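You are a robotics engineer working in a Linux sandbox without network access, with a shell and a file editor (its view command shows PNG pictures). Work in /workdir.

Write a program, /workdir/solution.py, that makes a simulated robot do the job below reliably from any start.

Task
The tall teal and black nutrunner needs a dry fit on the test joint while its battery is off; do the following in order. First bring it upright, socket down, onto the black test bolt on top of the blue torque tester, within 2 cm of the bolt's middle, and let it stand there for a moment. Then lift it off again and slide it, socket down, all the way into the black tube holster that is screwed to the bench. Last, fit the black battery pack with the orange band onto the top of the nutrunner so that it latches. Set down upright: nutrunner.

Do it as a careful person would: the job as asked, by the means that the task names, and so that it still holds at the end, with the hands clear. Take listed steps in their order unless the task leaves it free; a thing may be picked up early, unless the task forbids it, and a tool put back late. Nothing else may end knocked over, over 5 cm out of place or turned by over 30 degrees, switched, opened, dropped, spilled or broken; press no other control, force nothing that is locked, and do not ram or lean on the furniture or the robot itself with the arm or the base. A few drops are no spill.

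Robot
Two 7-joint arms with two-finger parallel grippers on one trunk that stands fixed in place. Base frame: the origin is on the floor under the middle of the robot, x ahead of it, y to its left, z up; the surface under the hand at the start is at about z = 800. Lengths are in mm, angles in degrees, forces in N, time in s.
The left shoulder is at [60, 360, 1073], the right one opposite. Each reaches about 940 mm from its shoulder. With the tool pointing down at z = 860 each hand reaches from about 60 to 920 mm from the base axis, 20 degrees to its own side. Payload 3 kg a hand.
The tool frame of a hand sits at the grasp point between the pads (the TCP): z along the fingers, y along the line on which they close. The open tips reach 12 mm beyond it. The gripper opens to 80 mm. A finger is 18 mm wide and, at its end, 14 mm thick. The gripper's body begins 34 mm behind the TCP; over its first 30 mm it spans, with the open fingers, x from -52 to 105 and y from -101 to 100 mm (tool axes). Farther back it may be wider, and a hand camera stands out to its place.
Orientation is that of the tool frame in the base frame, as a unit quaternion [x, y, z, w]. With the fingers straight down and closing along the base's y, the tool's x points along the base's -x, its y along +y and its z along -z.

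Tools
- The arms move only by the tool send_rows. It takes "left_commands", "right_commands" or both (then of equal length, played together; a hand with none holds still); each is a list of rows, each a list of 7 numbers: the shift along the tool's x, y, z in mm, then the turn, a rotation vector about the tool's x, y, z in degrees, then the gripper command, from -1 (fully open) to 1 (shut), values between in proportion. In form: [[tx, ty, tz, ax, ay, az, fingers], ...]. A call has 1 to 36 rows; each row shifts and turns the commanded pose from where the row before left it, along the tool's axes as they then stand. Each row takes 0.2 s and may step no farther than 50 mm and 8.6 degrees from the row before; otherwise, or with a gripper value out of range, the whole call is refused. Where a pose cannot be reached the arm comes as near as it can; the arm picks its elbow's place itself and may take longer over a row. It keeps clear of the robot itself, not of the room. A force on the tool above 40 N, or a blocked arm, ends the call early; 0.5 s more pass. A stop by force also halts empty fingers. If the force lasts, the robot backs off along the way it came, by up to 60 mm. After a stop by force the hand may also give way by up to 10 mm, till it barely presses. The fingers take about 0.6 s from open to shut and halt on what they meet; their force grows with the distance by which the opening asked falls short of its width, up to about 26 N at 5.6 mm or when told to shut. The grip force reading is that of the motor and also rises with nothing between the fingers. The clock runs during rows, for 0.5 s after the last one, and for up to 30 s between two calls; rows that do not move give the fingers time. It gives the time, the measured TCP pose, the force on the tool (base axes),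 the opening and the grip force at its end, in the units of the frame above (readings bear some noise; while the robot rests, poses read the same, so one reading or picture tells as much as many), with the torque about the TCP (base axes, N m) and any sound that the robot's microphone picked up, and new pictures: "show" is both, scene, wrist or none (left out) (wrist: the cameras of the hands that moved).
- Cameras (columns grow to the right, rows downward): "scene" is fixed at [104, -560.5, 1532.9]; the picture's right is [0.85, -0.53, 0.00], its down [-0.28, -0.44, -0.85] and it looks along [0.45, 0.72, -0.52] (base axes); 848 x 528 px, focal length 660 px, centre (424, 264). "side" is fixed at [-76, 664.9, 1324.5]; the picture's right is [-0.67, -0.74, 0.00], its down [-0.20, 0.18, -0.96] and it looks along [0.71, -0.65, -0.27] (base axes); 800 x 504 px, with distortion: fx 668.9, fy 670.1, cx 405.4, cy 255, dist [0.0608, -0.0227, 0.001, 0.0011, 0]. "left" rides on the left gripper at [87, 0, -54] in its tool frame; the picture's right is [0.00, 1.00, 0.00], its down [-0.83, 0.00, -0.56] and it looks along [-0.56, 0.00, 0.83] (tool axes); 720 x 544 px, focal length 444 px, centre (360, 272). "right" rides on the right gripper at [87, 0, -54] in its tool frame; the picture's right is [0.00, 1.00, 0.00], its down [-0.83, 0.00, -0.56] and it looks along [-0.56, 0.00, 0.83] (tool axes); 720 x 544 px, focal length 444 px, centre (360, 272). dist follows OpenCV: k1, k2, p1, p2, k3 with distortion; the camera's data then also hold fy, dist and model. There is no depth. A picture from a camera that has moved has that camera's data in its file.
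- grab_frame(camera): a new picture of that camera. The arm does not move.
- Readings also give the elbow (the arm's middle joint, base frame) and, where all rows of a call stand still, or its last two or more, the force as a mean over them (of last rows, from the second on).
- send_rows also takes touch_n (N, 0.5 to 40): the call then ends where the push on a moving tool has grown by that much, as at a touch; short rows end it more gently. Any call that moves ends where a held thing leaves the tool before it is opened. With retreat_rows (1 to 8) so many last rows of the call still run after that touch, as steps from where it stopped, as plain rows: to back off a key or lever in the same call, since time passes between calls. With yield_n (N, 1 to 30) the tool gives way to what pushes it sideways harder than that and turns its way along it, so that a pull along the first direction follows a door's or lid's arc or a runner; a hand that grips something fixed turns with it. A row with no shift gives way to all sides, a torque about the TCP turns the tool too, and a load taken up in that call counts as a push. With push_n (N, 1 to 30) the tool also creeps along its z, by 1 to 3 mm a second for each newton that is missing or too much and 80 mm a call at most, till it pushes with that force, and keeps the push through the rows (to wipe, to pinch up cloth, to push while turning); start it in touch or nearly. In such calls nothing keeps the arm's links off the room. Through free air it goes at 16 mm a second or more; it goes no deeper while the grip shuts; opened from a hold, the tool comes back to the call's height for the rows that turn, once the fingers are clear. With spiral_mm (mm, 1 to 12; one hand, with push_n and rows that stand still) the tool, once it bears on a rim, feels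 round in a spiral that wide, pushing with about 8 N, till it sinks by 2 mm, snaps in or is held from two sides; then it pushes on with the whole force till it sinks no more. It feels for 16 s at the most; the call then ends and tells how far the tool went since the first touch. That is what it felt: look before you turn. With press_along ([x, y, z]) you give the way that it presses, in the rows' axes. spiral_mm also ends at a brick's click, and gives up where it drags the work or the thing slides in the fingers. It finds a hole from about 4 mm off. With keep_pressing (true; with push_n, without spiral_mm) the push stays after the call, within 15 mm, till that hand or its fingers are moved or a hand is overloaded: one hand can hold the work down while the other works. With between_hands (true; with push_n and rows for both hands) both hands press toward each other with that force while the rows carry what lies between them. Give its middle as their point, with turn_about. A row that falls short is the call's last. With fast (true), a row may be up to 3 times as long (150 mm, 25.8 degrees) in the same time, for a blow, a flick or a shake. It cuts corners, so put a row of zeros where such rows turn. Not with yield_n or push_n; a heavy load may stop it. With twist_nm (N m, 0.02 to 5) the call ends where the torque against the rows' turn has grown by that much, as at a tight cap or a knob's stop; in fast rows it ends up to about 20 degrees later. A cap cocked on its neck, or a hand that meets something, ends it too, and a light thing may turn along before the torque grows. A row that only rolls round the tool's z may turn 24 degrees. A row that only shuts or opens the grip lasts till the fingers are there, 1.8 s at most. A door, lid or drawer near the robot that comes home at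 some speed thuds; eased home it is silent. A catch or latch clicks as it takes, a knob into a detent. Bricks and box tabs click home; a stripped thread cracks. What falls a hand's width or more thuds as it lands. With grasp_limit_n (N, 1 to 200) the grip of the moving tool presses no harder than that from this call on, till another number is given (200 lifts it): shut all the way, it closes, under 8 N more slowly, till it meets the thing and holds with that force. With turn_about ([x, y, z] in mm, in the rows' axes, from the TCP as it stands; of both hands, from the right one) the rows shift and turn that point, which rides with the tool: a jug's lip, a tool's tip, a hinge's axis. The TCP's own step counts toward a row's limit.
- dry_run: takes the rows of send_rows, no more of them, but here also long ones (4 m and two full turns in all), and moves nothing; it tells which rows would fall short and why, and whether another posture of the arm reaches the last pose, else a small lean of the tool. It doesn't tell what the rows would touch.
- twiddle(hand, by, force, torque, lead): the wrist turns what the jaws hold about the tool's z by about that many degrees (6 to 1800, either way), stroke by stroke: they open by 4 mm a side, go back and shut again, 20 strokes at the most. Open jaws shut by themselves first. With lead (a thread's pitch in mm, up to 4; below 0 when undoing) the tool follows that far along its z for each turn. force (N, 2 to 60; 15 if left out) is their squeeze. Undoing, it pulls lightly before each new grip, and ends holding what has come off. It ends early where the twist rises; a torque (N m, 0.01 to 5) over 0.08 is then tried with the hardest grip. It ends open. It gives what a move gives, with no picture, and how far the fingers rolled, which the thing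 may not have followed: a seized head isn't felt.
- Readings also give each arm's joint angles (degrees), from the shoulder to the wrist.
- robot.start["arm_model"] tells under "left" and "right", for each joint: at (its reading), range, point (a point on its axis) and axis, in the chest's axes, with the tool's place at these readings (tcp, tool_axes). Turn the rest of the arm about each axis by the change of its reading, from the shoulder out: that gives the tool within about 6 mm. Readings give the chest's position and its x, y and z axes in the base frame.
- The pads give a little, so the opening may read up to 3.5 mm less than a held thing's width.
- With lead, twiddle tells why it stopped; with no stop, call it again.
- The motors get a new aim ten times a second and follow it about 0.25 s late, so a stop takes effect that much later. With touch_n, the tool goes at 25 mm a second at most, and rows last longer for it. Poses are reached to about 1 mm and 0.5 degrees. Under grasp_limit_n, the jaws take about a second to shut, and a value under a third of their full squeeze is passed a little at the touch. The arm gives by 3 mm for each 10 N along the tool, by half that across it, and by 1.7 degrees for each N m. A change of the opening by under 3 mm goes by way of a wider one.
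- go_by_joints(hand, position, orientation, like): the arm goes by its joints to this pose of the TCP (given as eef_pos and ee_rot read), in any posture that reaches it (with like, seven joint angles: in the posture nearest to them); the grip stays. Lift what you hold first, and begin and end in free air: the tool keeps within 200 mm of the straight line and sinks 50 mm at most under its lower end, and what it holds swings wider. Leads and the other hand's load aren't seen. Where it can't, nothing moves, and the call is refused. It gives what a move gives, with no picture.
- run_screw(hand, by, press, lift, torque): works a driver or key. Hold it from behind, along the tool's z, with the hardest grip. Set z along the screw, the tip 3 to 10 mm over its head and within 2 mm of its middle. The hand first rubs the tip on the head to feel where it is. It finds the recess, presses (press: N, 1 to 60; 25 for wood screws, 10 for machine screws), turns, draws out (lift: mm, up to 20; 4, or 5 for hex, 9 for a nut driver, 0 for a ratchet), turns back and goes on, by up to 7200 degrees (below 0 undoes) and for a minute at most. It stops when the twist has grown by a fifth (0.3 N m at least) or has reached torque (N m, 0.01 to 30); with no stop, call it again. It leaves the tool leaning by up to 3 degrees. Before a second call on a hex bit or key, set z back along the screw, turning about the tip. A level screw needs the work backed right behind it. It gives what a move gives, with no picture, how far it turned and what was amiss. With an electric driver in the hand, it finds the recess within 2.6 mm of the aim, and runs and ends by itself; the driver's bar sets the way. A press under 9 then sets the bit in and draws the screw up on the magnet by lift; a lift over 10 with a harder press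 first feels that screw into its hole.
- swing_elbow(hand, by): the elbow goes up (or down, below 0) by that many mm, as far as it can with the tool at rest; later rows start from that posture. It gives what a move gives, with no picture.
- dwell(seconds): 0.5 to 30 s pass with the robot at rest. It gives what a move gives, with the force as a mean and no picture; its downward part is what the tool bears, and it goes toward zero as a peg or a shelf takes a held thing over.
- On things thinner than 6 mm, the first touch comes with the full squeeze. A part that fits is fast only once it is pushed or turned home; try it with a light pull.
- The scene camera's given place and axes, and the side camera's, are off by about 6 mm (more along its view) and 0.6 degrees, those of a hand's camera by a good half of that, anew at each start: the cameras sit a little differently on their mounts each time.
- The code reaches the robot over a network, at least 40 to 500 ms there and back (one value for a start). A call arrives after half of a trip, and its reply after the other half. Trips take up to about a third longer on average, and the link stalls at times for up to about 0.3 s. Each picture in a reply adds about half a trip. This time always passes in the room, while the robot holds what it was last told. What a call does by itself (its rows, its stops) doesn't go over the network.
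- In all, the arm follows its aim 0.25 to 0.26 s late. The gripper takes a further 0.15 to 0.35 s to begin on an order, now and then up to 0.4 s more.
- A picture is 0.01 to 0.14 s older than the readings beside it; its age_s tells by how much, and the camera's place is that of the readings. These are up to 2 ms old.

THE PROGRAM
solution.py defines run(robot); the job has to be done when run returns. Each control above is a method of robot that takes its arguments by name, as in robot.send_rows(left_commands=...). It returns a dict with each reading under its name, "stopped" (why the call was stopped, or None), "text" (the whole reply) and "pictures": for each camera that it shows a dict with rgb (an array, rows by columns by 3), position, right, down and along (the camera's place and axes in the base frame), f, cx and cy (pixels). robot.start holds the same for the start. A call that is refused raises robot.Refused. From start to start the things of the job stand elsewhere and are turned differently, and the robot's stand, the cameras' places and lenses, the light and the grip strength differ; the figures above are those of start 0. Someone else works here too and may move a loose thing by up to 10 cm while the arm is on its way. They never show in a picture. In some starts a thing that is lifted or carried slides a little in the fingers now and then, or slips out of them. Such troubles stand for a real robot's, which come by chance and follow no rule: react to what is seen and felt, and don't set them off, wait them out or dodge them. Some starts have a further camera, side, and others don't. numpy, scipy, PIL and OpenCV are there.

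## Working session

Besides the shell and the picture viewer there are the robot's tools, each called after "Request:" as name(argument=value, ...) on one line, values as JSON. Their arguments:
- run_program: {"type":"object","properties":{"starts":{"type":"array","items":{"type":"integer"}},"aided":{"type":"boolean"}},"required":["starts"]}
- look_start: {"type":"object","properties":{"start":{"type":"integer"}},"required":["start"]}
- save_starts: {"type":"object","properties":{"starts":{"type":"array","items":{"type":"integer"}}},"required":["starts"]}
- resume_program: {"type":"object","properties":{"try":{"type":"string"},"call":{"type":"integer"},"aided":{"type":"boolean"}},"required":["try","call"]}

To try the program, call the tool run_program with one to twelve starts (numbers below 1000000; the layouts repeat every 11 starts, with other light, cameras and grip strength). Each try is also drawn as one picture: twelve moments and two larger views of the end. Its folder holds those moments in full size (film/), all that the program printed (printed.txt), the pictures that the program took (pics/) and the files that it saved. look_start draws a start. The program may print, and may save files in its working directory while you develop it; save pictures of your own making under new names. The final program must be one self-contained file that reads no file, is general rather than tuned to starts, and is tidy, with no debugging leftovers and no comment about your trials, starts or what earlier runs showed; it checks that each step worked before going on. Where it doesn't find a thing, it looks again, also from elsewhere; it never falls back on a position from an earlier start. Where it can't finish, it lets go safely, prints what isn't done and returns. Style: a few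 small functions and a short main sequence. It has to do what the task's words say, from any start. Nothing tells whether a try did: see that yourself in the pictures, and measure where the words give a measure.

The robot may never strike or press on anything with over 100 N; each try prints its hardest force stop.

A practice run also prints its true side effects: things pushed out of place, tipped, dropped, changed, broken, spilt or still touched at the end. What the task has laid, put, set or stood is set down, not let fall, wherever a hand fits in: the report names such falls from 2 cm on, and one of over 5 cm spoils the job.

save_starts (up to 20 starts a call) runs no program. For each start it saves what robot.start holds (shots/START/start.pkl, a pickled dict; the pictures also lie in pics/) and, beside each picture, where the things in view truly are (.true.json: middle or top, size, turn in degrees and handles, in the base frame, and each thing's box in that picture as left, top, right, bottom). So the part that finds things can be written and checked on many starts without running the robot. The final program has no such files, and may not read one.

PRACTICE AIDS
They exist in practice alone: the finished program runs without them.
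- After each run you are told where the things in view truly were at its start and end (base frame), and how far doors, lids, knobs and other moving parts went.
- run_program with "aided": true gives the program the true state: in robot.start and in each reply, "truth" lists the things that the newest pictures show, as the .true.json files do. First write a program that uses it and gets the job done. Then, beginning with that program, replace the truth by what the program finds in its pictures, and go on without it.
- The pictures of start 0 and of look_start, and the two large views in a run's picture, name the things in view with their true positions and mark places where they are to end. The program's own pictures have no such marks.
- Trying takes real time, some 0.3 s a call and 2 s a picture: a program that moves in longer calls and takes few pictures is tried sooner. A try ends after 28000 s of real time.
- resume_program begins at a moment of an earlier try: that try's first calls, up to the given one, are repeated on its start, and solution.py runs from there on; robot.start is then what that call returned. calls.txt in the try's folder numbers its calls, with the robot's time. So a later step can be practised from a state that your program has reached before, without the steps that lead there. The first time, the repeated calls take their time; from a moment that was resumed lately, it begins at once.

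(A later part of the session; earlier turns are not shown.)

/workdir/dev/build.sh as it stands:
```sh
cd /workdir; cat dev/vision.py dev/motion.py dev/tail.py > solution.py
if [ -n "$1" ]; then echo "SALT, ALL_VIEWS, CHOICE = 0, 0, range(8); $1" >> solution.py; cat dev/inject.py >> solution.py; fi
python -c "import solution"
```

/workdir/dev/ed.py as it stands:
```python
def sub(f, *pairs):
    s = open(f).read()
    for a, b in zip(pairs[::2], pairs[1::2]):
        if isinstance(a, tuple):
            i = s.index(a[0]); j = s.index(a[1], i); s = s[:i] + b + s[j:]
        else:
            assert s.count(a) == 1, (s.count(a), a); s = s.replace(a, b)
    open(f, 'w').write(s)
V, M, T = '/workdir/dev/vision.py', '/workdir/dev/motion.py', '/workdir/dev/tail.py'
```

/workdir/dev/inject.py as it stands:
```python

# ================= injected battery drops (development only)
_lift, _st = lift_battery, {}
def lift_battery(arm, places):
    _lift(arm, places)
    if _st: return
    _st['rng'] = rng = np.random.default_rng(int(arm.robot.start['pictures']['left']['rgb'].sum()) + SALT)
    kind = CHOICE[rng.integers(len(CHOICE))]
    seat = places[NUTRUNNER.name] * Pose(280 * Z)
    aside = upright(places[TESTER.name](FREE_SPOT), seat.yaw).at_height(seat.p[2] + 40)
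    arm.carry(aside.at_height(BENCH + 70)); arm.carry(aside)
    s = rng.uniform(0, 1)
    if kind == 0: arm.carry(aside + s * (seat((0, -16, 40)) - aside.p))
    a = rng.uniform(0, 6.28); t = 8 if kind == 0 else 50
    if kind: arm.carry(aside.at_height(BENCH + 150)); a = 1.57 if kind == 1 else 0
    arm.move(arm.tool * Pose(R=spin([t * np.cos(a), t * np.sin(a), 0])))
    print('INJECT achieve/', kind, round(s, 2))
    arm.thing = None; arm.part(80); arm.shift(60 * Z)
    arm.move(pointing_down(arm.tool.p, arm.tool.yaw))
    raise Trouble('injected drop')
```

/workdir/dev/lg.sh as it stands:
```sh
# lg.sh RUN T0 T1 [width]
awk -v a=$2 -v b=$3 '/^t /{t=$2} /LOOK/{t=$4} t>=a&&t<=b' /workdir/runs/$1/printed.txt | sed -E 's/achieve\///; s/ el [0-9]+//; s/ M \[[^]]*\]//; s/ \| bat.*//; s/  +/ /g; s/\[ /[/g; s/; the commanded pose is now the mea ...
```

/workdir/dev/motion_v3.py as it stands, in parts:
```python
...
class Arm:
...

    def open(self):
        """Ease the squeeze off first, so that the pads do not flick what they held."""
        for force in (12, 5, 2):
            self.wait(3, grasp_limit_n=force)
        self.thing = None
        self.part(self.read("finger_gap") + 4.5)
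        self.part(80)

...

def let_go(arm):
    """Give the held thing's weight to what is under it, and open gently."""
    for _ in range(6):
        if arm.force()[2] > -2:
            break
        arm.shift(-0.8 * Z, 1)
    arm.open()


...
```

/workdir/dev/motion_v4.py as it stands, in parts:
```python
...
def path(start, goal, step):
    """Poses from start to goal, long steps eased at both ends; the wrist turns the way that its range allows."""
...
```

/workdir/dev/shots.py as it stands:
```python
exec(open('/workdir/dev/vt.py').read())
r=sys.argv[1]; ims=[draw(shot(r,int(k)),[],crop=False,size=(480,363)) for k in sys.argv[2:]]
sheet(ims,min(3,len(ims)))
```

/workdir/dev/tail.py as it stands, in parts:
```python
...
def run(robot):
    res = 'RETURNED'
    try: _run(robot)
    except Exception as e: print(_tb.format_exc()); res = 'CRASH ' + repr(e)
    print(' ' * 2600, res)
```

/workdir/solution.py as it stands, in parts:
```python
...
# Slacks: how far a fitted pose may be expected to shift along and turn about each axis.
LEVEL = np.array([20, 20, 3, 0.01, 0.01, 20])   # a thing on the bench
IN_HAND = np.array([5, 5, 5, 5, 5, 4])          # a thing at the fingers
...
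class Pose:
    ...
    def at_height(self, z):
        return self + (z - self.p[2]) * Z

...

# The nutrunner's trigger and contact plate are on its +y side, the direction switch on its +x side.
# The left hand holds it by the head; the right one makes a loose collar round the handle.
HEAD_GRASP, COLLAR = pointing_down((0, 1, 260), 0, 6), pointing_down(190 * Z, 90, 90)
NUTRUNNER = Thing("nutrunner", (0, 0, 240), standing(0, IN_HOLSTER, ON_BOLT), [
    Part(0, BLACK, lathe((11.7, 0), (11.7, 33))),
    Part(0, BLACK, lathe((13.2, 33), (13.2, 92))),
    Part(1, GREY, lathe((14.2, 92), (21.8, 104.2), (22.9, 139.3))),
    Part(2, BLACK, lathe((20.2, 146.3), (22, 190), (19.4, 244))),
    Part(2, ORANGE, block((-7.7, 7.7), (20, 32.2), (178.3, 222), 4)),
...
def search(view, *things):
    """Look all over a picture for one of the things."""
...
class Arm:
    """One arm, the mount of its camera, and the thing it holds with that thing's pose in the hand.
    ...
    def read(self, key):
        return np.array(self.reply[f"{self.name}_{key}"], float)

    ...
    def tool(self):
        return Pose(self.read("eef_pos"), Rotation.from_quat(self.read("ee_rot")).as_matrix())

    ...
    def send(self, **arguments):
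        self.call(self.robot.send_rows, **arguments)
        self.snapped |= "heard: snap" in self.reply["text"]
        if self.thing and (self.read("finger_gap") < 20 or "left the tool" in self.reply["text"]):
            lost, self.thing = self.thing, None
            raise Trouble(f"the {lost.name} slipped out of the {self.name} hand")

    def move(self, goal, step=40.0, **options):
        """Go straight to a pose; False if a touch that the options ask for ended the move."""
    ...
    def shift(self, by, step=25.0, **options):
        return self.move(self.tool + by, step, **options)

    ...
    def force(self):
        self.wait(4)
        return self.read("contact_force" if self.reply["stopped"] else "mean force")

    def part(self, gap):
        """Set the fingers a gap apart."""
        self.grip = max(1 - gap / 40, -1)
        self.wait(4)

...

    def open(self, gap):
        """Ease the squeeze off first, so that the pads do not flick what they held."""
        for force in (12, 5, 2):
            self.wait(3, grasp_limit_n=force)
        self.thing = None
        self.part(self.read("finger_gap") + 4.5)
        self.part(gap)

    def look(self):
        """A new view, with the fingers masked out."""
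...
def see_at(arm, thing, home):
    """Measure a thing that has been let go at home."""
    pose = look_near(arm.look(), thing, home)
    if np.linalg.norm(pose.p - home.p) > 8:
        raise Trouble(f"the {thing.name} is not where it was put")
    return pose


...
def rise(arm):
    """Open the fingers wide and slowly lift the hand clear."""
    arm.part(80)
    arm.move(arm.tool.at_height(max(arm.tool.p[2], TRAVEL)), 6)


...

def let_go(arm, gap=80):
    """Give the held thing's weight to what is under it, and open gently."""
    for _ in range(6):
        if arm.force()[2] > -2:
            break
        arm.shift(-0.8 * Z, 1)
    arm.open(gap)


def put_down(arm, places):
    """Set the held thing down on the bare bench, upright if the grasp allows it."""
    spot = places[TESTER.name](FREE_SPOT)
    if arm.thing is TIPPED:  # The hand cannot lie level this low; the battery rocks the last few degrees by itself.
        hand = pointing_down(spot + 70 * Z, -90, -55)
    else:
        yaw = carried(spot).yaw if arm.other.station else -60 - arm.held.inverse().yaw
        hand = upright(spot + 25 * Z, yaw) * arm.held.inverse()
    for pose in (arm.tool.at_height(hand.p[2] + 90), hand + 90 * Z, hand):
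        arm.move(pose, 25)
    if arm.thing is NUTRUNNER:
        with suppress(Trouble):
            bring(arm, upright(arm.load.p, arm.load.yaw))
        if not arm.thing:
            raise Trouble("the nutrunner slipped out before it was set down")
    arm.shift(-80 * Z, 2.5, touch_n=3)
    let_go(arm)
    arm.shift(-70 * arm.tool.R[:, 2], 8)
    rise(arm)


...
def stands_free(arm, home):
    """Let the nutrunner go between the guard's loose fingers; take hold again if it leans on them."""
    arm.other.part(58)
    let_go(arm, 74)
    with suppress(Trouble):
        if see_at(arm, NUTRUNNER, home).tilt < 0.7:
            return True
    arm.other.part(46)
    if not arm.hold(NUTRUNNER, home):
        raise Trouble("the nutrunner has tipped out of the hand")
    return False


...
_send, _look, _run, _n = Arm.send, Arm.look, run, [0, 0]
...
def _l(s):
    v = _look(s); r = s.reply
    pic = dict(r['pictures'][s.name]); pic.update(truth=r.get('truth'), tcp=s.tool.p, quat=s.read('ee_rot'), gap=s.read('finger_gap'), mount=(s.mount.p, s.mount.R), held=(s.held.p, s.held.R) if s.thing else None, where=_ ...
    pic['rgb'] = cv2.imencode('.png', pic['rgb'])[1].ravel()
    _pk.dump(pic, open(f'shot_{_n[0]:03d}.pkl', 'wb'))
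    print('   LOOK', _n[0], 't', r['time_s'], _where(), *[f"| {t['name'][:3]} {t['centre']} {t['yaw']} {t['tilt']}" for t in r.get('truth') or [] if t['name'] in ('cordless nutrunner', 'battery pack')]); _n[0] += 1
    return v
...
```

```bash
cd /workdir; sh dev/lg.sh 053_start78 84 134 250
```

```text
t 86.1 bring/carry/move [699.1 124.6 1158.1] yaw -28 F [0.1 0.1 -8.4] gap 62.0 30.1 | other F [0.5 -0.5 -0.5] gap 45.8 [30 30 4 94 134 42 -145]
t 88.4 dry_fit/stand_on_bolt/bring/carry/move [699.2 124.7 1124.9] yaw -28 F [0. 0. -8.5] gap 62.0 29.9 | other F [-0.1 -0.2 -0.6] gap 45.8 [30 33 4 94 136 45 -148]
 LOOK 9 t 89.2 dry_fit/lower_into/bring/look_at_load | cor [699.0, 125.0, 1008.0] -28.0 0
 near 0.88 0 [698.2 125.2 865.4] yaw -28.0 tilt 0.5
 held [25.8 0.3 258.4] 0.23
t 91.7 dry_fit/stand_on_bolt/bring/carry/move [698.3 124.6 1125. ] yaw -28 F [0.2 0.2 -8.5] gap 62.0 30.4 | other F [1. -0.4 -0.2] gap 45.8 [30 33 4 94 137 45 -149]
t 94.8 dry_fit/lower_into/shift/move [699.3 125.2 1112.2] yaw -28 F [0.1 -0.1 -8.3] gap 62.0 29.8 STOP ['stopped in row 12 (left hand): touch'] | other F [-0.1 -0.6 0.4] gap 45.8 [30 34 4 94 138 46 -150]
 probe [1.3 -0.9 -0.7]
t 96.5 dry_fit/stands_free/part/wait [699.7 124.9 1039.7] yaw 62 F [-0.3 -0.1 -0.1] gap 57.9 0.0 [30 34 4 94 138 46 -150]
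t 97.9 dry_fit/stand_on_bolt/let_go/force/wait [698.7 124.7 1112.4] yaw -28 F [0. -0.2 -8.1] gap 62.0 29.8 | other F [-0.1 0.5 0.4] gap 57.9 [30 34 4 94 138 46 -150]
t 99.5 dry_fit/stand_on_bolt/let_go/shift/move [699. 124.6 1112.2] yaw -28 F [-0. -0.1 -6.8] gap 62.0 30.2 | other F [0.2 0.2 -0.5] gap 57.9 [30 34 4 94 137 46 -150]
t 100.9 dry_fit/stand_on_bolt/let_go/force/wait [698.9 124.6 1112.2] yaw -28 F [0.1 -0.1 -6.6] gap 62.0 30.3 | other F [0.2 -0.5 -0.2] gap 57.9 [30 34 4 94 137 46 -150]
t 102.3 dry_fit/stand_on_bolt/let_go/shift/move [699. 124.6 1112.2] yaw -28 F [-0.2 0.6 -3.9] gap 62.0 29.6 | other F [0.9 0. -0.5] gap 57.9 [30 34 4 94 137 46 -150]
t 103.6 dry_fit/stand_on_bolt/let_go/force/wait [699. 124.6 1112.2] yaw -28 F [-0.1 0.1 -3.3] gap 62.0 29.9 | other F [1. 0.7 0.2] gap 57.9 [30 34 4 94 137 46 -150]
t 104.8 dry_fit/stand_on_bolt/let_go/shift/move [699. 124.6 1112.2] yaw -28 F [0. -0.1 -0.8] gap 62.0 30.4 | other F [0. -0.3 0.4] gap 57.9 [30 34 4 94 137 45 -150]
t 106.2 dry_fit/stand_on_bolt/let_go/force/wait [699. 124.6 1112.2] yaw -28 F [0.1 -0.1 -0.2] gap 62.0 30.2 | other F [0.1 0.7 0. ] gap 57.9 [30 34 4 94 137 45 -150]
t 107.9 dry_fit/stand_on_bolt/let_go/open/wait [699. 124.6 1112.2] yaw -28 F [0. -0. -0.2] gap 62.0 12.0 | other F [0.3 0. 0.3] gap 57.9 [30 34 4 94 137 45 -150]
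t 109.0 dry_fit/stand_on_bolt/let_go/open/wait [699.1 124.6 1112.2] yaw -28 F [0.1 0. -0.2] gap 62.0 6.3 | other F [-0.4 -0.6 0.1] gap 57.9 [30 34 4 94 137 45 -150]
t 110.2 dry_fit/stand_on_bolt/let_go/open/wait [699.1 124.6 1112.2] yaw -28 F [0.4 0.1 0.1] gap 62.0 2.9 | other F [0.7 -0.2 0.6] gap 57.9 [30 34 4 94 137 45 -150]
t 112.7 dry_fit/stand_on_bolt/stands_free/open/part/wait [699.4 124.9 1113. ] yaw -28 F [0.1 0.1 -0.6] gap 66.9 0.2 | other F [0.2 -0.3 -0.3] gap 57.9 [30 34 4 94 137 45 -150]
t 114.4 dry_fit/stand_on_bolt/stands_free/open/part/wait [699.4 124.9 1113.1] yaw -28 F [-0.2 0. 0.1] gap 73.7 0.1 | other F [-0.7 -0.7 -1.1] gap 57.9 [30 34 4 94 137 45 -150]
 LOOK 10 t 115.2 stand_on_bolt/stands_free/see_at | cor [701.0, 124.0, 995.0] -27.0 0
 near 0.89 0 [700.6 125.1 852.2] yaw -27.0 tilt 0.2
t 117.1 dry_fit/withdraw/part/wait [700.6 124.6 1041.8] yaw 62 F [0.1 0.1 -0.1] gap 80.2 0.0 [30 34 4 94 137 45 -150]
t 120.3 dry_fit/withdraw/shift/move [648. 27.5 1040.8] yaw 62 F [-0.2 -0.2 0.1] gap 80.2 0.1 [24 20 2 117 136 56 -152]
t 123.0 dry_fit/leave_standing/withdraw [561. -479.5 1129.6] yaw 15 F [0. 0.1 0.2] gap 80.2 0.0 [-2 -20 -20 150 129 49 -150]
t 124.5 leave_standing/part/wait [699.4 125. 1113.1] yaw -28 F [-0.1 -0.2 0.1] gap 79.8 0.1 
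 LOOK 11 t 125.3 dry_fit/leave_standing/see_at | cor [701.0, 124.0, 995.0] -27.0 0
 near 0.91 0 [700.5 125. 852.5] yaw -27.0 tilt 0.2
t 127.3 dry_fit/leave_standing/move [701.6 127.1 1115.8] yaw -27 F [0.3 -0.5 -0. ] gap 79.8 0.1 
t 128.7 dry_fit/rise/part/wait [701.6 127.1 1115.9] yaw -27 F [-0.1 -0.1 0.1] gap 79.8 0.0 
t 132.2 leave_standing/rise/move [701.2 127.2 1169.9] yaw -27 F [0.1 0.3 0.2] gap 79.8 0.0 
```

```bash
cd /workdir; sed -n 48,62p runs/053_start78/calls.txt | cut -c1-200; ls runs/053_start78 runs/053_start78/film | head -30; python dev/shots.py 053_start78 10 11 12 13; sh dev/lg.sh 053_start78 132 150 250
```

```text
48 115.2 s send_rows
49 117.1 s send_rows
50 120.3 s send_rows
51 123.0 s go_by_joints
52 124.5 s send_rows
53 125.3 s send_rows
54 127.3 s send_rows
55 128.7 s send_rows
56 132.2 s send_rows
57 135.8 s dwell
58 136.6 s send_rows
59 155.1 s send_rows
60 157.5 s send_rows
61 161.1 s send_rows
62 161.9 s send_rows
runs/053_start78:
calls.txt
film
film.png
pics
printed.txt
shot_000.pkl
shot_001.pkl
shot_002.pkl
shot_003.pkl
shot_004.pkl
shot_005.pkl
shot_006.pkl
shot_007.pkl
shot_008.pkl
shot_009.pkl
shot_010.pkl
shot_011.pkl
shot_012.pkl
shot_013.pkl
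shot_014.pkl
shot_015.pkl
shot_016.pkl
shot_017.pkl
shot_018.pkl
shot_019.pkl
shot_020.pkl
shot_021.pkl
shot_022.pkl
shot_023.pkl
t 132.2 leave_standing/rise/move [701.2 127.2 1169.9] yaw -27 F [0.1 0.3 0.2] gap 79.8 0.0 
 LOOK 12 t 136.6 dry_fit/see_at | cor [766.0, -22.0, 854.0] 132.0 89
 near 0.40 249 [591.6 239.7 943.4] yaw -5.5 tilt 40.9
Trouble: the nutrunner is not to be seen at the fingers.
```

View /workdir/pics/a.png

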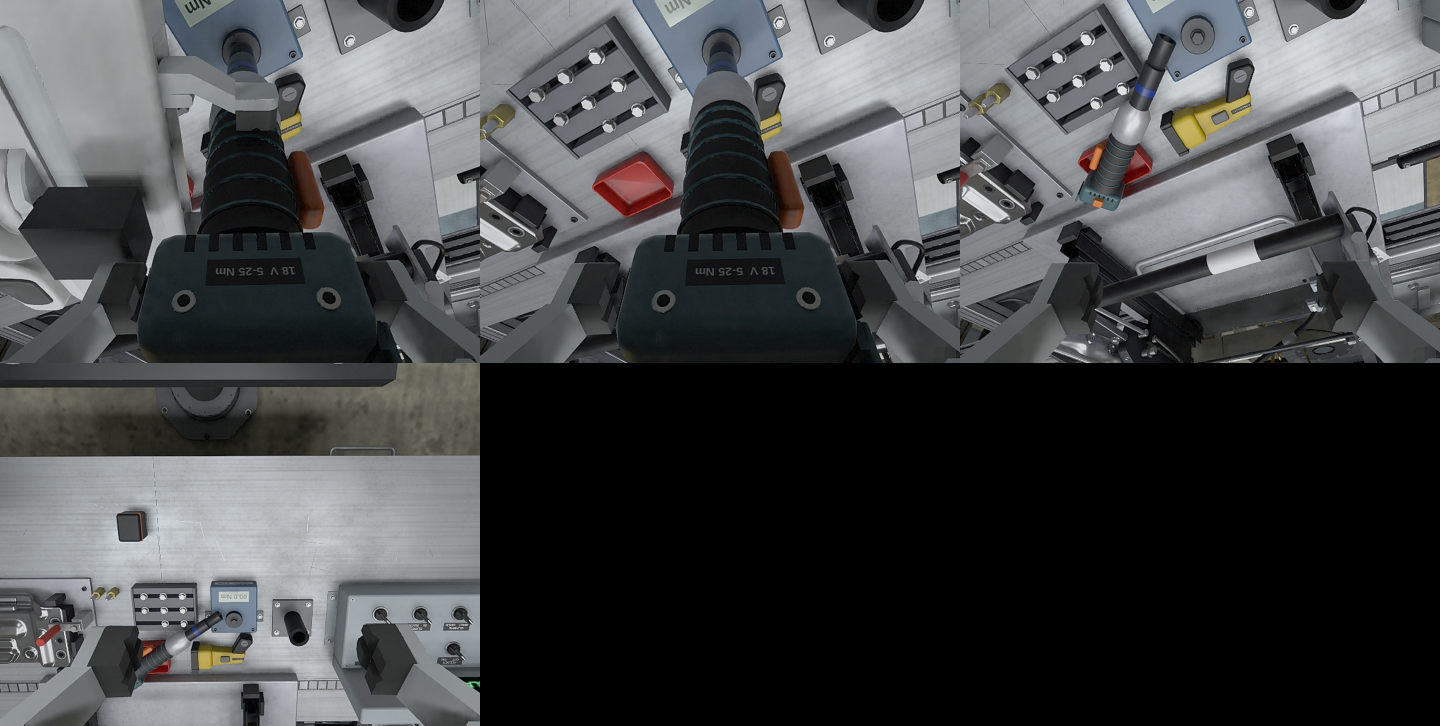

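```bash
cd /workdir; sh dev/build.sh; cat >> solution.py <<'E'
def _run(robot):
    arm, guard = Arm(robot, "left"), Arm(robot, "right"); arm.other, guard.other = guard, arm
    def rep(tag):
        f = arm.force(); m = arm.read('moment'); _look(arm)
        t = [t for t in arm.reply['truth'] if t['name'] in ('cordless nutrunner', 'direction switch')]
        print('@', tag, arm.tool.p, 'F', f, 'M', m.tolist(), [(x['centre'], x.get('yaw'), x.get('tilt')) for x in t])
    Arm.send = _send
    rep('start'); robot.dwell(seconds=8); rep('dwelt')
    for k in range(16):
        arm.shift(2.5 * Z, 2); rep(k)
def run(robot): _run(robot)
E
```

```text
(no output)
```

Request:
resume_program(try="053_start78", call=55, aided=true)

```text
start 78: the program ran to its end; ended at 199 s after 53 calls; force stops 0; side effects: none; picture: runs/054_start78/film.png
truly, at the start (base frame, mm): cordless nutrunner middle [606.0, 155.0, 940.0], turned -34.0 degrees; torque tester middle [680.0, 125.0, 826.0], turned -90.0 degrees; tool holster top [720.0, 270.0, 812.0], turned -90.0 degrees; direction switch middle [627.0, 134.0, 1062.0], slid to 0.0 (shut 0.0, open 12.0); nutrunner trigger middle [621.0, 177.0, 1000.0], slid to -0.0 (shut 0.0, open 6.0); battery pack middle [480.0, -100.0, 826.0], turned -90.0 degrees
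truly, at the end (base frame, mm): cordless nutrunner middle [766.0, -22.0, 854.0], turned 132.0 degrees; torque tester middle [680.0, 125.0, 826.0], turned -90.0 degrees; tool holster top [720.0, 270.0, 812.0], turned -90.0 degrees; test bolt middle [700.0, 125.0, 856.0], turned to 0.0 degrees (shut 0.0, open 790.0); scanner trigger middle [815.0, 102.0, 834.0], slid to -0.0 (shut 0.0, open 4.0); seat pan middle [729.0, -510.0, 843.0], turned -90.0 degrees; flange bolt middle [715.0, 5.0, 826.0], turned 48.0 degrees; flange bolt middle [680.0, 5.0, 826.0], turned -21.0 degrees; flange bolt middle [645.0, 5.0, 826.0], turned -90.0 degrees; left nest clamp middle [705.0, -270.0, 882.0], turned to 0.0 degrees (shut 0.0, open 100.0); barcode scanner middle [803.0, 94.0, 821.0], turned -90.0 degrees; flange bolt middle [715.0, -40.0, 826.0], turned 71.0 degrees; flange bolt middle [680.0, -40.0, 826.0], turned 2.0 degrees; flange bolt middle [645.0, -40.0, 826.0], turned -67.0 degrees; nutrunner trigger middle [778.0, -87.0, 854.0], slid to -0.0 (shut 0.0, open 6.0); bolt tray middle [680.0, -40.0, 818.0], turned -90.0 degrees
truly, parts that move: direction switch slides from 0 (shut) to 12 (open) mm: 0 at the start, 0 to 0 on the way, -0 at the end; nutrunner trigger slides from 0 (shut) to 6 (open) mm: -0 at the start, -0 to -0 on the way, -0 at the end; left nest clamp turns from 0 (shut) to 100 (open) degrees: 0 at the start, 0 to 0 on the way, 0 at the end; right nest clamp turns from 0 (shut) to 100 (open) degrees: 0 at the start, 0 to 0 on the way, 0 at the end; test bolt turns from 0 (shut) to 790 (open) degrees: 0 at the start, 0 to 0 on the way, 0 at the end; pallet switch turns from 0 (shut) to 90 (open) degrees: 0 at the start, 0 to 0 on the way, 0 at the end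; emergency stop button slides from 0 (shut) to 8 (open) mm: 0 at the start, 0 to 0 on the way, 0 at the end; scanner trigger slides from 0 (shut) to 4 (open) mm: -0 at the start, -0 to -0 on the way, -0 at the end
@ start [ 701.5  127.2 1115.6] F [ 0.2 -0.2  0.1] M [0.0, -0.01, 0.01] [([766.0, -22.0, 854.0], 132.0, 89)]
@ dwelt [ 701.5  127.2 1115.6] F [ 0.   0.1 -0.2] M [0.0, 0.03, -0.01] [([766.0, -22.0, 854.0], 132.0, 89)]
@ 0 [ 701.6  127.1 1118.2] F [ 0.  -0.   0.1] M [0.0, 0.0, 0.0] [([766.0, -22.0, 854.0], 132.0, 89)]
@ 1 [ 701.4  127.1 1120.3] F [-0.1 -0.1 -0. ] M [-0.01, 0.0, -0.02] [([766.0, -22.0, 854.0], 132.0, 89)]
@ 2 [ 701.2  127.2 1122.9] F [ 0.   0.3 -0. ] M [-0.02, 0.02, -0.01] [([766.0, -22.0, 854.0], 132.0, 89)]
@ 3 [ 701.3  127.1 1124.8] F [0.2 0.1 0. ] M [-0.01, 0.03, -0.02] [([766.0, -22.0, 854.0], 132.0, 89)]
@ 4 [ 701.5  127.3 1127.1] F [ 0.1 -0.1  0.2] M [0.0, -0.01, -0.02] [([766.0, -22.0, 854.0], 132.0, 89)]
@ 5 [ 701.   127.4 1130.3] F [ 0.2 -0.2  0.1] M [0.02, -0.02, -0.01] [([766.0, -22.0, 854.0], 132.0, 89)]
@ 6 [ 701.3  127.3 1132.5] F [ 0.1 -0.1  0.1] M [-0.02, 0.0, 0.0] [([766.0, -22.0, 854.0], 132.0, 89)]
@ 7 [ 701.3  127.4 1134.9] F [ 0.  -0.2  0. ] M [-0.01, 0.01, -0.01] [([766.0, -22.0, 854.0], 132.0, 89)]
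@ 8 [ 701.3  127.3 1137.3] F [ 0.   0.  -0.3] M [-0.03, -0.01, 0.0] [([766.0, -22.0, 854.0], 132.0, 89)]
@ 9 [ 701.   127.3 1139.9] F [-0.1  0.1  0.1] M [-0.02, -0.02, 0.01] [([766.0, -22.0, 854.0], 132.0, 89)]
@ 10 [ 701.3  127.3 1142.7] F [-0.  -0.2 -0.1] M [0.02, 0.03, -0.03] [([766.0, -22.0, 854.0], 132.0, 89)]
@ 11 [ 701.1  127.4 1144.5] F [-0.1 -0.2  0.1] M [-0.01, 0.02, -0.03] [([766.0, -22.0, 854.0], 132.0, 89)]
@ 12 [ 701.   127.4 1147.1] F [-0.   0.2  0.1] M [0.02, -0.01, 0.03] [([766.0, -22.0, 854.0], 132.0, 89)]
@ 13 [ 701.2  127.4 1149.6] F [-0.  -0.1  0. ] M [0.02, -0.01, 0.02] [([766.0, -22.0, 854.0], 132.0, 89)]
@ 14 [ 701.1  127.4 1152.2] F [ 0.3 -0.1  0.2] M [-0.01, -0.01, -0.02] [([766.0, -22.0, 854.0], 132.0, 89)]
@ 15 [ 701.   127.2 1154.2] F [-0.2 -0.2 -0.3] M [0.01, 0.0, -0.04] [([766.0, -22.0, 854.0], 132.0, 89)]
```

```bash
cd /workdir; python - <<'E'
import glob,re,numpy as np
rows=[]
for f in sorted(glob.glob('/workdir/runs/05[123]*/printed.txt')+glob.glob('/workdir/runs/043*/printed.txt')):
    L=open(f).read().split('\n'); d={}
    z=lambda l: float(re.search(r'\[\s*(\S+)\s+(\S+)\s+(\S+)\s*\]',l)[3])
    sunk=0
    for i,l in enumerate(L):
        if 'cal torque' in l: d['cal']=z(l)
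        if 'fit nutrunner' in l and 'seat' not in d: d['fit']=z(l)
        if 'dry_fit' in l and 'reach_for/hold' in l: d['hold']=z(l)
        if 'dry_fit' in l and 'lower_into/shift' in l: sunk=0
        if 'stands_free/let_go/shift' in l: sunk+=.8
        if 'stands_free/let_go/open/wait' in l: d['seat']=z(l)
        if 'stands_free/let_go/open/part' in l: d['open']=z(l)
        if 'LOOK' in l and 'stands_free/see_at' in l: d.setdefault('tilts',[]).append(l.split('|')[1].split()[-1] if 'cor' in l.split('|')[1] else '?')
        if 'LOOK' in l and 'leave_standing' in l: d['see']=z(L[i+1])
        if 'leave_standing/move' in l: d['short']=round(z(l)-d['see']-(267 if '051' not in f else 260),1); d['sunk']=round(sunk,1)
        if 'holster' in l and 'reach_for/hold' in l: d.setdefault('hold2',z(l))
    print(f.split('/')[-2],' '.join(f'{k} {v}' for k,v in d.items()))
E
sh dev/build.sh; cat >> solution.py <<'E'
def _run(robot):
    arm, guard = Arm(robot, "left"), Arm(robot, "right"); arm.other, guard.other = guard, arm
    def rep(tag):
        f = arm.force(); m = arm.read('moment'); _look(arm)
        t = [t for t in arm.reply['truth'] if t['name'] in ('cordless nutrunner', 'direction switch')]
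        print('@', tag, arm.tool.p, 'F', f, 'M', m.tolist(), [(x['centre'], x.get('yaw'), x.get('tilt')) for x in t])
    Arm.send = _send
    rep('start'); robot.dwell(seconds=8); rep('dwelt')
    for k in range(4):
        arm.shift(0.5 * Z, 2); rep(k)
def run(robot): _run(robot)
E
```

```text
043_start33 fit 800.1 cal 800.1 hold 1060.4 seat 1117.5 open 1117.3 tilts ['3', '3', '0'] hold2 1114.7
043_start34 fit 801.4 cal 801.2 hold 1061.4 seat 1120.9 open 1119.8 tilts ['2', '0'] hold2 1115.2
043_start35 fit 800.1 cal 800.2 hold 1060.2 seat 1115.1 open 1115.9 tilts ['0'] hold2 1115.0
043_start36 fit 800.4 cal 800.5 hold 1060.6 seat 1122.6 open 1123.2 tilts ['3', '3', '0'] hold2 1114.7
043_start37 fit 800.5 cal 800.3 hold 1059.3 seat 1114.2 open 1115.3 tilts ['0'] hold2 1115.2
043_start38 fit 799.1 cal 798.9 hold 1059.7 seat 1114.6 open 1115.1 tilts ['0'] hold2 1114.0
043_start39 fit 799.6 cal 799.5 hold 1059.8 seat 1114.8 open 1114.7 tilts ['0'] hold2 1114.8
043_start40 fit 799.5 cal 800.4 hold 1059.1 seat 1113.5 open 1113.6 tilts ['0'] hold2 1114.6
051_start211 fit 799.3 cal 799.4 hold 1059.0 seat 1113.9 open 1114.9 tilts ['0'] see 853.8 short -2.0 sunk 3.2 hold2 1113.3
051_start52 fit 800.5 cal 800.6 hold 1062.0 seat 1116.5 open 1116.6 tilts ['0'] see 855.4 short -3.1 sunk 2.4 hold2 1115.1
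051_start53 fit 798.8 cal 798.3 hold 1058.7 seat 1113.5 open 1113.6 tilts ['0'] see 852.9 short -1.4 sunk 2.4 hold2 1112.0
051_start54 fit 797.8 cal 798.7 hold 1057.2 seat 1112.1 open 1113.4 tilts ['0'] see 852.6 short -0.7 sunk 2.4 hold2 1113.1
051_start55 fit 802.0 cal 801.3 hold 1062.4 seat 1117.0 open 1117.7 tilts ['0'] see 856.2 short -3.0 sunk 2.4 hold2 1116.4
051_start56 fit 799.6 cal 799.9 hold 1059.7 seat 1114.5 open 1115.8 tilts ['0'] see 854.1 short -2.4 sunk 2.4
051_start57 fit 800.8 cal 800.6 hold 1060.8 seat 1125.6 open 1126.0 tilts ['0'] see 855.9 short -2.5 sunk 2.4 hold2 1115.1
051_start58 fit 800.0 cal 798.8 hold 1059.2
051_start59 fit 799.5 cal 800.1 hold 1059.3 seat 1114.0 open 1113.9 tilts ['0'] see 854.1 short -2.1 sunk 2.4 hold2 1114.8
051_start60 fit 799.7 cal 800.7 hold 1059.6 seat 1126.1 open 1126.4 tilts ['0'] see 854.9 short -2.6 sunk 2.4 hold2 1114.6
051_start61 fit 801.5 cal 801.2 hold 1061.7 seat 1125.5 open 1125.6 tilts ['0'] see 856.4 short -2.8 sunk 2.4 hold2 1115.9
051_start62 fit 798.6 cal 799.0 hold 1059.9 seat 1114.6 open 1114.4 tilts ['0'] see 852.8 short -1.0 sunk 3.2
052_start56 fit 798.8 cal 799.2 hold 1058.9 seat 1113.8 open 1115.1 tilts ['0'] see 853.4 short -3.8 sunk 2.4 hold2 1113.9
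052_start58 fit 798.9 cal 799.0 hold 1059.3 seat 1113.9 open 1115.1 tilts ['0'] see 853.3 short -3.6 sunk 2.4 hold2 1114.1
052_start62 fit 798.8 cal 798.9 hold 1060.6 seat 1115.2 open 1116.6 tilts ['0'] see 853.0 short -4.9 sunk 3.2 hold2 1113.8
052_start63 fit 800.4 cal 801.0 hold 1060.7 seat 1115.2 open 1115.1 tilts ['0'] see 855.1 short -1.5 sunk 1.6 hold2 1114.8
052_start64 fit 798.3 cal 798.9 hold 1058.3 seat 1113.1 open 1113.1 tilts ['0'] see 853.1 short -2.8 sunk 2.4 hold2 1113.7
052_start65 fit 798.8 cal 800.0 hold 1059.1 seat 1113.7 open 1115.0 tilts ['0'] see 853.5 short -3.2 sunk 2.4 hold2 1113.3
052_start66 fit 800.6 cal 800.8 hold 1060.2 seat 1125.6 open 1125.6 tilts ['0'] see 855.6 short -2.2 sunk 2.4 hold2 1114.9
052_start67 fit 801.5 cal 801.1 hold 1060.9 seat 1115.9 open 1116.6 tilts ['0'] see 855.5 short -3.0 sunk 1.6 hold2 1115.2
052_start68 fit 799.0 cal 799.5 hold 1059.6 seat 1126.3 open 1126.2 tilts ['0'] see 854.8 short -2.5 sunk 3.2 hold2 1113.5
052_start69 fit 798.0 cal 798.1 hold 1058.3 seat 1112.8 open 1112.9 tilts ['0'] see 852.5 short -2.7 sunk 2.4 hold2 1112.0
052_start80 fit 800.0 cal 800.3 hold 1058.9 seat 1113.8 open 1114.0 tilts ['0'] see 854.9 short -1.7 sunk 2.4 hold2 1114.6
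052_start91 fit 799.7 cal 798.9 hold 1059.1 seat 1121.9 open 1121.9 tilts ['2', '0'] see 854.2 short -2.3 sunk 2.4 hold2 1115.2
053_start70 fit 798.1 cal 799.3 hold 1057.9 seat 1112.3 open 1113.7 tilts ['0'] see 853.7 short -3.4 sunk 2.4 hold2 1114.6
053_start71 fit 802.0 cal 802.3 hold 1063.3 seat 1125.8 open 1125.8 tilts ['0'] see 857.1 short -2.2 sunk 2.4 hold2 1115.5
053_start72 fit 800.6 cal 800.6 hold 1060.7 seat 1115.5 open 1115.8 tilts ['0'] see 855.2 short -3.6 sunk 3.2 hold2 1115.9
053_start73 fit 798.7 cal 799.1 hold 1058.7 seat 1113.8 open 1114.7 tilts ['0'] see 853.3 short -3.0 sunk 2.4 hold2 1112.2
053_start74 fit 800.7 cal 801.1 hold 1060.1 seat 1114.8 open 1115.6 tilts ['0'] see 855.5 short -3.6 sunk 2.4 hold2 1115.1
053_start75 fit 800.9 cal 800.5 hold 1060.3 seat 1115.2 open 1115.3 tilts ['0'] see 855.4 short -3.0 sunk 2.4 hold2 1115.3
053_start76 fit 798.7 cal 799.1 hold 1059.1 seat 1113.8 open 1114.1 tilts ['0'] see 853.2 short -3.0 sunk 2.4 hold2 1112.3
053_start77 fit 800.4 cal 800.2 hold 1061.0 seat 1115.5 open 1117.0 tilts ['0'] see 855.3 short -4.3 sunk 3.2 hold2 1114.1
053_start78 fit 798.0 cal 798.5 hold 1057.4 seat 1112.2 open 1113.1 tilts ['0'] see 852.5 short -3.7 sunk 2.4
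053_start79 fit 800.5 cal 800.7 hold 1060.2 seat 1114.9 open 1115.4 tilts ['0'] see 855.1 short -2.5 sunk 2.4 hold2 1116.2
053_start81 fit 802.2 cal 802.5 hold 1062.7 seat 1117.1 open 1117.0 tilts ['0'] see 856.7 short -2.6 sunk 2.4 hold2 1116.9
053_start82 fit 800.6 cal 800.2 hold 1059.7 seat 1114.4 open 1114.4 tilts ['0'] see 854.6 short -1.9 sunk 2.4 hold2 1115.8
```

Request:
resume_program(try="053_start78", call=53, aided=true)

```text
start 78: the program ran to its end; ended at 152 s after 17 calls; force stops 0; side effects: none; picture: runs/055_start78/film.png
truly, at the start (base frame, mm): cordless nutrunner middle [606.0, 155.0, 940.0], turned -34.0 degrees; torque tester middle [680.0, 125.0, 826.0], turned -90.0 degrees; tool holster top [720.0, 270.0, 812.0], turned -90.0 degrees; direction switch middle [627.0, 134.0, 1062.0], slid to 0.0 (shut 0.0, open 12.0); nutrunner trigger middle [621.0, 177.0, 1000.0], slid to -0.0 (shut 0.0, open 6.0); battery pack middle [480.0, -100.0, 826.0], turned -90.0 degrees
truly, at the end (base frame, mm): cordless nutrunner middle [701.0, 124.0, 995.0], turned -27.0 degrees; torque tester middle [680.0, 125.0, 826.0], turned -90.0 degrees; tool holster top [720.0, 270.0, 812.0], turned -90.0 degrees; direction switch middle [724.0, 106.0, 1117.0], slid to 0.1 (shut 0.0, open 12.0); nutrunner trigger middle [713.0, 148.0, 1055.0], slid to -0.0 (shut 0.0, open 6.0); test bolt middle [700.0, 125.0, 856.0], turned to 0.0 degrees (shut 0.0, open 790.0); scanner trigger middle [815.0, 102.0, 834.0], slid to -0.0 (shut 0.0, open 4.0); flange bolt middle [715.0, 5.0, 826.0], turned 48.0 degrees; flange bolt middle [680.0, 5.0, 826.0], turned -21.0 degrees; flange bolt middle [645.0, 5.0, 826.0], turned -90.0 degrees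; barcode scanner middle [803.0, 94.0, 821.0], turned -90.0 degrees; flange bolt middle [715.0, -40.0, 826.0], turned 71.0 degrees; flange bolt middle [680.0, -40.0, 826.0], turned 2.0 degrees; flange bolt middle [645.0, -40.0, 826.0], turned -67.0 degrees; bolt tray middle [680.0, -40.0, 818.0], turned -90.0 degrees; seat pan middle [729.0, -510.0, 843.0], turned -90.0 degrees
truly, parts that move: direction switch slides from 0 (shut) to 12 (open) mm: 0 at the start, 0 to 0.1 on the way, 0.1 at the end; nutrunner trigger slides from 0 (shut) to 6 (open) mm: -0 at the start, -0 to -0 on the way, -0 at the end; left nest clamp turns from 0 (shut) to 100 (open) degrees: 0 at the start, 0 to 0 on the way, 0 at the end; right nest clamp turns from 0 (shut) to 100 (open) degrees: 0 at the start, 0 to 0 on the way, 0 at the end; test bolt turns from 0 (shut) to 790 (open) degrees: 0 at the start, 0 to 0 on the way, 0 at the end; pallet switch turns from 0 (shut) to 90 (open) degrees: 0 at the start, 0 to 0 on the way, 0 at the end; emergency stop button slides from 0 (shut) to 8 (open) mm: 0 at the start, 0 to 0 on the way, 0 at the end; scanner trigger slides from 0 (shut) to 4 (open) mm: -0 at the start, -0 to -0 on the way, -0 at the end
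@ start [ 699.4  124.8 1113. ] F [ 0.   0.  -0.1] M [0.01, -0.01, -0.03] [([701.0, 124.0, 995.0], -27.0, 0), ([724.0, 106.0, 1117.0], None, None)]
@ dwelt [ 699.4  124.8 1113. ] F [ 0.   0.1 -0.2] M [0.0, 0.03, -0.01] [([701.0, 124.0, 995.0], -27.0, 0), ([724.0, 106.0, 1117.0], None, None)]
@ 0 [ 699.5  124.7 1111.7] F [0.  0.3 2.8] M [0.1, 0.0, 0.02] [([701.0, 125.0, 995.0], -27.0, 0), ([724.0, 106.0, 1117.0], None, None)]
@ 1 [ 698.7  124.3 1111.7] F [0.3 0.5 2.6] M [0.11, -0.04, 0.01] [([700.0, 124.0, 995.0], -27.0, 0), ([724.0, 105.0, 1117.0], None, None)]
@ 2 [ 698.7  124.4 1111.7] F [ 0.   0.1 -0.3] M [0.01, 0.0, -0.01] [([701.0, 124.0, 995.0], -27.0, 0), ([724.0, 106.0, 1117.0], None, None)]
@ 3 [ 698.7  124.4 1111.7] F [ 0.1  0.  -0.2] M [-0.03, 0.0, 0.03] [([701.0, 124.0, 995.0], -27.0, 0), ([724.0, 106.0, 1117.0], None, None)]
```

```bash
cd /workdir; cat > /tmp/e.py <<'E'
import sys; sys.path.insert(0,'/workdir/dev')
from ed import *
sub(M,
'''    def open(self, gap):
''','''    def open(self):
''',
'''        self.part(gap)

    def look(self):''','''        self.part(74)

    def step_off(self):
        """Open wide and hop up; just rid of a load, the arm would begin a slower move by sinking onto it."""
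        self.part(80)
        self.send(**self.rows([self.tool + 6 * Z] * 3))

    def look(self):''',
'def let_go(arm, gap=80):','def let_go(arm):',
'    arm.open(gap)\n','    arm.open()\n',
'''    let_go(arm)
    arm.shift(-70''','''    let_go(arm)
    arm.step_off()
    arm.shift(-70''',
'let_go(arm, 74)','let_go(arm)',
'''    arm.part(80)
    arm.move(see_at(arm, NUTRUNNER, home) * (HEAD_GRASP + (0, 1, 7)), 2)
''','''    arm.step_off()
    arm.move((see_at(arm, NUTRUNNER, home) * (HEAD_GRASP + Y / 2)).at_height(arm.tool.p[2]), 2)
''')
sub(V,'LEVEL = np.array([20, 20, 3, 0.01','LEVEL = np.array([20, 20, 1, 0.01')
E
python /tmp/e.py; sh dev/build.sh; cat >> solution.py <<'E'
def _run(robot):
    arm, guard = Arm(robot, "left"), Arm(robot, "right"); arm.other, guard.other = guard, arm
    def rep(tag):
        f = arm.force(); m = arm.read('moment'); _look(arm)
        t = [t for t in arm.reply['truth'] if t['name'] in ('cordless nutrunner', 'direction switch')]
        print('@', tag, arm.tool.p, 'F', f, 'M', m.tolist(), [(x['centre'], x.get('yaw'), x.get('tilt')) for x in t])
    Arm.send = _send
    rep('start')
    arm.send(**arm.rows([arm.tool + 6 * Z] * 3), touch_n=0.8); print(arm.reply['stopped']); rep('hop')
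    arm.shift((2, 2, 0), 2); rep('side')
    rise(arm); robot.dwell(seconds=2); rep('up')
def run(robot): _run(robot)
E
```

```text
(no output)
```

Request:
resume_program(try="053_start78", call=53, aided=true)

```text
start 78: the program ran to its end; ended at 144 s after 13 calls; force stops 0; side effects: none; picture: runs/056_start78/film.png
truly, at the start (base frame, mm): cordless nutrunner middle [606.0, 155.0, 940.0], turned -34.0 degrees; torque tester middle [680.0, 125.0, 826.0], turned -90.0 degrees; tool holster top [720.0, 270.0, 812.0], turned -90.0 degrees; direction switch middle [627.0, 134.0, 1062.0], slid to 0.0 (shut 0.0, open 12.0); nutrunner trigger middle [621.0, 177.0, 1000.0], slid to -0.0 (shut 0.0, open 6.0); battery pack middle [480.0, -100.0, 826.0], turned -90.0 degrees
truly, at the end (base frame, mm): cordless nutrunner middle [701.0, 124.0, 995.0], turned -27.0 degrees; torque tester middle [680.0, 125.0, 826.0], turned -90.0 degrees; tool holster top [720.0, 270.0, 812.0], turned -90.0 degrees; nutrunner trigger middle [713.0, 148.0, 1055.0], slid to -0.0 (shut 0.0, open 6.0); seat pan middle [729.0, -510.0, 843.0], turned -90.0 degrees; left nest clamp middle [705.0, -270.0, 882.0], turned to 0.0 degrees (shut 0.0, open 100.0); scanner trigger middle [815.0, 102.0, 834.0], slid to -0.0 (shut 0.0, open 4.0); flange bolt middle [715.0, 5.0, 826.0], turned 48.0 degrees; flange bolt middle [680.0, 5.0, 826.0], turned -21.0 degrees; flange bolt middle [645.0, 5.0, 826.0], turned -90.0 degrees; barcode scanner middle [803.0, 94.0, 821.0], turned -90.0 degrees; flange bolt middle [715.0, -40.0, 826.0], turned 71.0 degrees; flange bolt middle [680.0, -40.0, 826.0], turned 2.0 degrees; flange bolt middle [645.0, -40.0, 826.0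], turned -67.0 degrees; bolt tray middle [680.0, -40.0, 818.0], turned -90.0 degrees; flange bolt middle [680.0, -85.0, 826.0], turned 25.0 degrees
truly, parts that move: direction switch slides from 0 (shut) to 12 (open) mm: 0 at the start, 0 to 0 on the way, 0 at the end; nutrunner trigger slides from 0 (shut) to 6 (open) mm: -0 at the start, -0 to -0 on the way, -0 at the end; scanner trigger slides from 0 (shut) to 4 (open) mm: -0 at the start, -0 to -0 on the way, -0 at the end; left nest clamp turns from 0 (shut) to 100 (open) degrees: 0 at the start, 0 to 0 on the way, 0 at the end
@ start [ 699.4  124.8 1113. ] F [ 0.2 -0.2  0.1] M [0.0, -0.01, 0.01] [([701.0, 124.0, 995.0], -27.0, 0)]
None
@ hop [ 698.4  123.9 1115.6] F [ 0.   0.1 -0.2] M [0.0, 0.03, -0.01] [([701.0, 124.0, 995.0], -27.0, 0)]
@ side [ 700.7  127.2 1115.6] F [ 0.  -0.   0.1] M [0.03, 0.01, -0.04] [([701.0, 124.0, 995.0], -27.0, 0)]
@ up [ 700.8  126.9 1170.1] F [ 0.1  0.2 -0. ] M [0.0, -0.01, -0.02] [([701.0, 124.0, 995.0], -27.0, 0)]
```

```bash
cd /workdir; sed -i "s/print(' ' \* 2600, res)/print(' ' * 2600, res)/" dev/tail.py; sh dev/build.sh
```

```text
(no output)
```

Request:
run_program(starts=[78,83,84,85,86,87,88,89,90,92,93,113], aided=true)

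```text
start 78: the program ran to its end; ended at 342 s after 142 calls; force stops 0; side effects: none; picture: runs/057_start78/film.png
truly, at the start (base frame, mm): cordless nutrunner middle [606.0, 155.0, 940.0], turned -34.0 degrees; torque tester middle [680.0, 125.0, 826.0], turned -90.0 degrees; tool holster top [720.0, 270.0, 812.0], turned -90.0 degrees; direction switch middle [627.0, 134.0, 1062.0], slid to 0.0 (shut 0.0, open 12.0); nutrunner trigger middle [621.0, 177.0, 1000.0], slid to -0.0 (shut 0.0, open 6.0); battery pack middle [480.0, -100.0, 826.0], turned -90.0 degrees
truly, at the end (base frame, mm): cordless nutrunner middle [721.0, 269.0, 954.0], turned -23.0 degrees; torque tester middle [680.0, 125.0, 826.0], turned -90.0 degrees; tool holster top [720.0, 270.0, 812.0], turned -90.0 degrees; battery pack middle [724.0, 269.0, 1120.0], turned -22.0 degrees; direction switch middle [748.0, 252.0, 1075.0], slid to 0.1 (shut 0.0, open 12.0); nutrunner trigger middle [733.0, 294.0, 1014.0], slid to -0.0 (shut 0.0, open 6.0); seat pan middle [729.0, -510.0, 843.0], turned -90.0 degrees; left nest clamp middle [705.0, -270.0, 882.0], turned to 0.0 degrees (shut 0.0, open 100.0); pallet switch middle [675.0, 455.0, 882.0], turned to 0.0 degrees (shut 0.0, open 90.0); test bolt middle [700.0, 125.0, 856.0], turned to 0.0 degrees (shut 0.0, open 790.0); emergency stop button middle [770.0, 440.0, 898.0], slid to 0.0 (shut 0.0, open 8.0); alignment pin middle [645.0, -200.0, 827.0], turned -70.0 degrees
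truly, parts that move: direction switch slides from 0 (shut) to 12 (open) mm: 0 at the start, 0 to 0.2 on the way, 0.1 at the end; nutrunner trigger slides from 0 (shut) to 6 (open) mm: -0 at the start, -0 to -0 on the way, -0 at the end; left nest clamp turns from 0 (shut) to 100 (open) degrees: 0 at the start, 0 to 0 on the way, 0 at the end; right nest clamp turns from 0 (shut) to 100 (open) degrees: 0 at the start, 0 to 0 on the way, 0 at the end; test bolt turns from 0 (shut) to 790 (open) degrees: 0 at the start, 0 to 0 on the way, 0 at the end; pallet switch turns from 0 (shut) to 90 (open) degrees: 0 at the start, 0 to 0 on the way, 0 at the end; emergency stop button slides from 0 (shut) to 8 (open) mm: 0 at the start, 0 to 0 on the way, 0 at the end; scanner trigger slides from 0 (shut) to 4 (open) mm: -0 at the start, -0 to -0 on the way, -0 at the end
                                                                                                                                                                                                                                                                                                                                                                                                                                                                                                                                                                                                                                                                                                                                                                                                                                                                                                                                                                                                                                                                                                                                                                                                                                                                                                                                                                                                                                                                                                                                                                                   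                                                                                                                                                                                                                                                                                                                                                                                                                                                                                                                                                                                                                                                                                                                                                                                                                                                                                                                                                                                                        RETURNED

start 83: the program ran to its end; ended at 444 s after 168 calls; force stops 0; side effects: none; picture: runs/057_start83/film.png
truly, at the start (base frame, mm): cordless nutrunner middle [490.0, -26.0, 940.0], turned 139.0 degrees; torque tester middle [680.0, 25.0, 826.0], turned -90.0 degrees; tool holster top [720.0, 170.0, 812.0], turned -90.0 degrees; direction switch middle [471.0, -2.0, 1062.0], slid to 0.0 (shut 0.0, open 12.0); nutrunner trigger middle [472.0, -47.0, 1000.0], slid to -0.0 (shut 0.0, open 6.0); pallet switch middle [675.0, 355.0, 882.0], turned to 0.0 degrees (shut 0.0, open 90.0); emergency stop button middle [770.0, 340.0, 898.0], slid to 0.0 (shut 0.0, open 8.0); slide switch middle [675.0, 445.0, 882.0], turned to 0.0 degrees (shut 0.0, open 90.0); reset button middle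 [765.0, 445.0, 876.0], slid to -0.0 (shut 0.0, open 4.0); test bolt middle [700.0, 25.0, 856.0], turned to 0.0 degrees (shut 0.0, open 790.0); clamp switch middle [675.0, 535.0, 882.0], turned to 0.0 degrees (shut 0.0, open 90.0)
truly, at the end (base frame, mm): cordless nutrunner middle [721.0, 171.0, 956.0], turned -26.0 degrees; torque tester middle [680.0, 25.0, 826.0], turned -90.0 degrees; tool holster top [720.0, 170.0, 812.0], turned -90.0 degrees; battery pack middle [723.0, 172.0, 1122.0], turned -26.0 degrees; direction switch middle [746.0, 153.0, 1078.0], slid to 0.2 (shut 0.0, open 12.0); nutrunner trigger middle [734.0, 195.0, 1016.0], slid to -0.0 (shut 0.0, open 6.0); seat pan middle [729.0, -610.0, 843.0], turned -90.0 degrees; pallet switch middle [675.0, 355.0, 882.0], turned to 0.0 degrees (shut 0.0, open 90.0); emergency stop button middle [770.0, 340.0, 898.0], slid to 0.0 (shut 0.0, open 8.0); test bolt middle [700.0, 25.0, 856.0], turned to 0.0 degrees (shut 0.0, open 790.0); flange bolt middle [645.0, -185.0, 826.0], turned -44.0 degrees; flange bolt middle [680.0, -185.0, 826.0], turned 25.0 degrees
truly, parts that move: direction switch slides from 0 (shut) to 12 (open) mm: 0 at the start, 0 to 0.2 on the way, 0.2 at the end; nutrunner trigger slides from 0 (shut) to 6 (open) mm: -0 at the start, -0 to -0 on the way, -0 at the end; pallet switch turns from 0 (shut) to 90 (open) degrees: 0 at the start, 0 to 0 on the way, 0 at the end; emergency stop button slides from 0 (shut) to 8 (open) mm: 0 at the start, 0 to 0 on the way, 0 at the end; slide switch turns from 0 (shut) to 90 (open) degrees: 0 at the start, 0 to 0 on the way, 0 at the end; reset button slides from 0 (shut) to 4 (open) mm: -0 at the start, -0 to -0 on the way, -0 at the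 end; test bolt turns from 0 (shut) to 790 (open) degrees: 0 at the start, 0 to 0 on the way, 0 at the end; clamp switch turns from 0 (shut) to 90 (open) degrees: 0 at the start, 0 to 0 on the way, 0 at the end
                                                                                                                                                                                                                                                                                                                                                                                                                                                                                                                                                                                                                                                                                                                                                                                                                                                                                                                                                                                                                                                                                                                                                                                                                                                                                                                                                                                                                                                                                                                                                                                                                                                                                                                                                                                                                                                                                                                                                                                                                                                                                                                                                                                                                                                                             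                                                                                                                                                                                                                                                                                                              RETURNED

start 84: the program ran to its end; ended at 452 s after 169 calls; force stops 0; side effects: none; picture: runs/057_start84/film.png
truly, at the start (base frame, mm): cordless nutrunner middle [444.0, 192.0, 940.0], turned -100.0 degrees; torque tester middle [680.0, 75.0, 826.0], turned -90.0 degrees; tool holster top [720.0, 220.0, 812.0], turned -90.0 degrees; nutrunner trigger middle [471.0, 187.0, 1000.0], slid to -0.0 (shut 0.0, open 6.0); pallet switch middle [675.0, 405.0, 882.0], turned to 0.0 degrees (shut 0.0, open 90.0); flange bolt middle [645.0, -90.0, 826.0], turned -67.0 degrees; flange bolt middle [645.0, -45.0, 826.0], turned -90.0 degrees; flange bolt middle [645.0, -135.0, 826.0], turned -44.0 degrees
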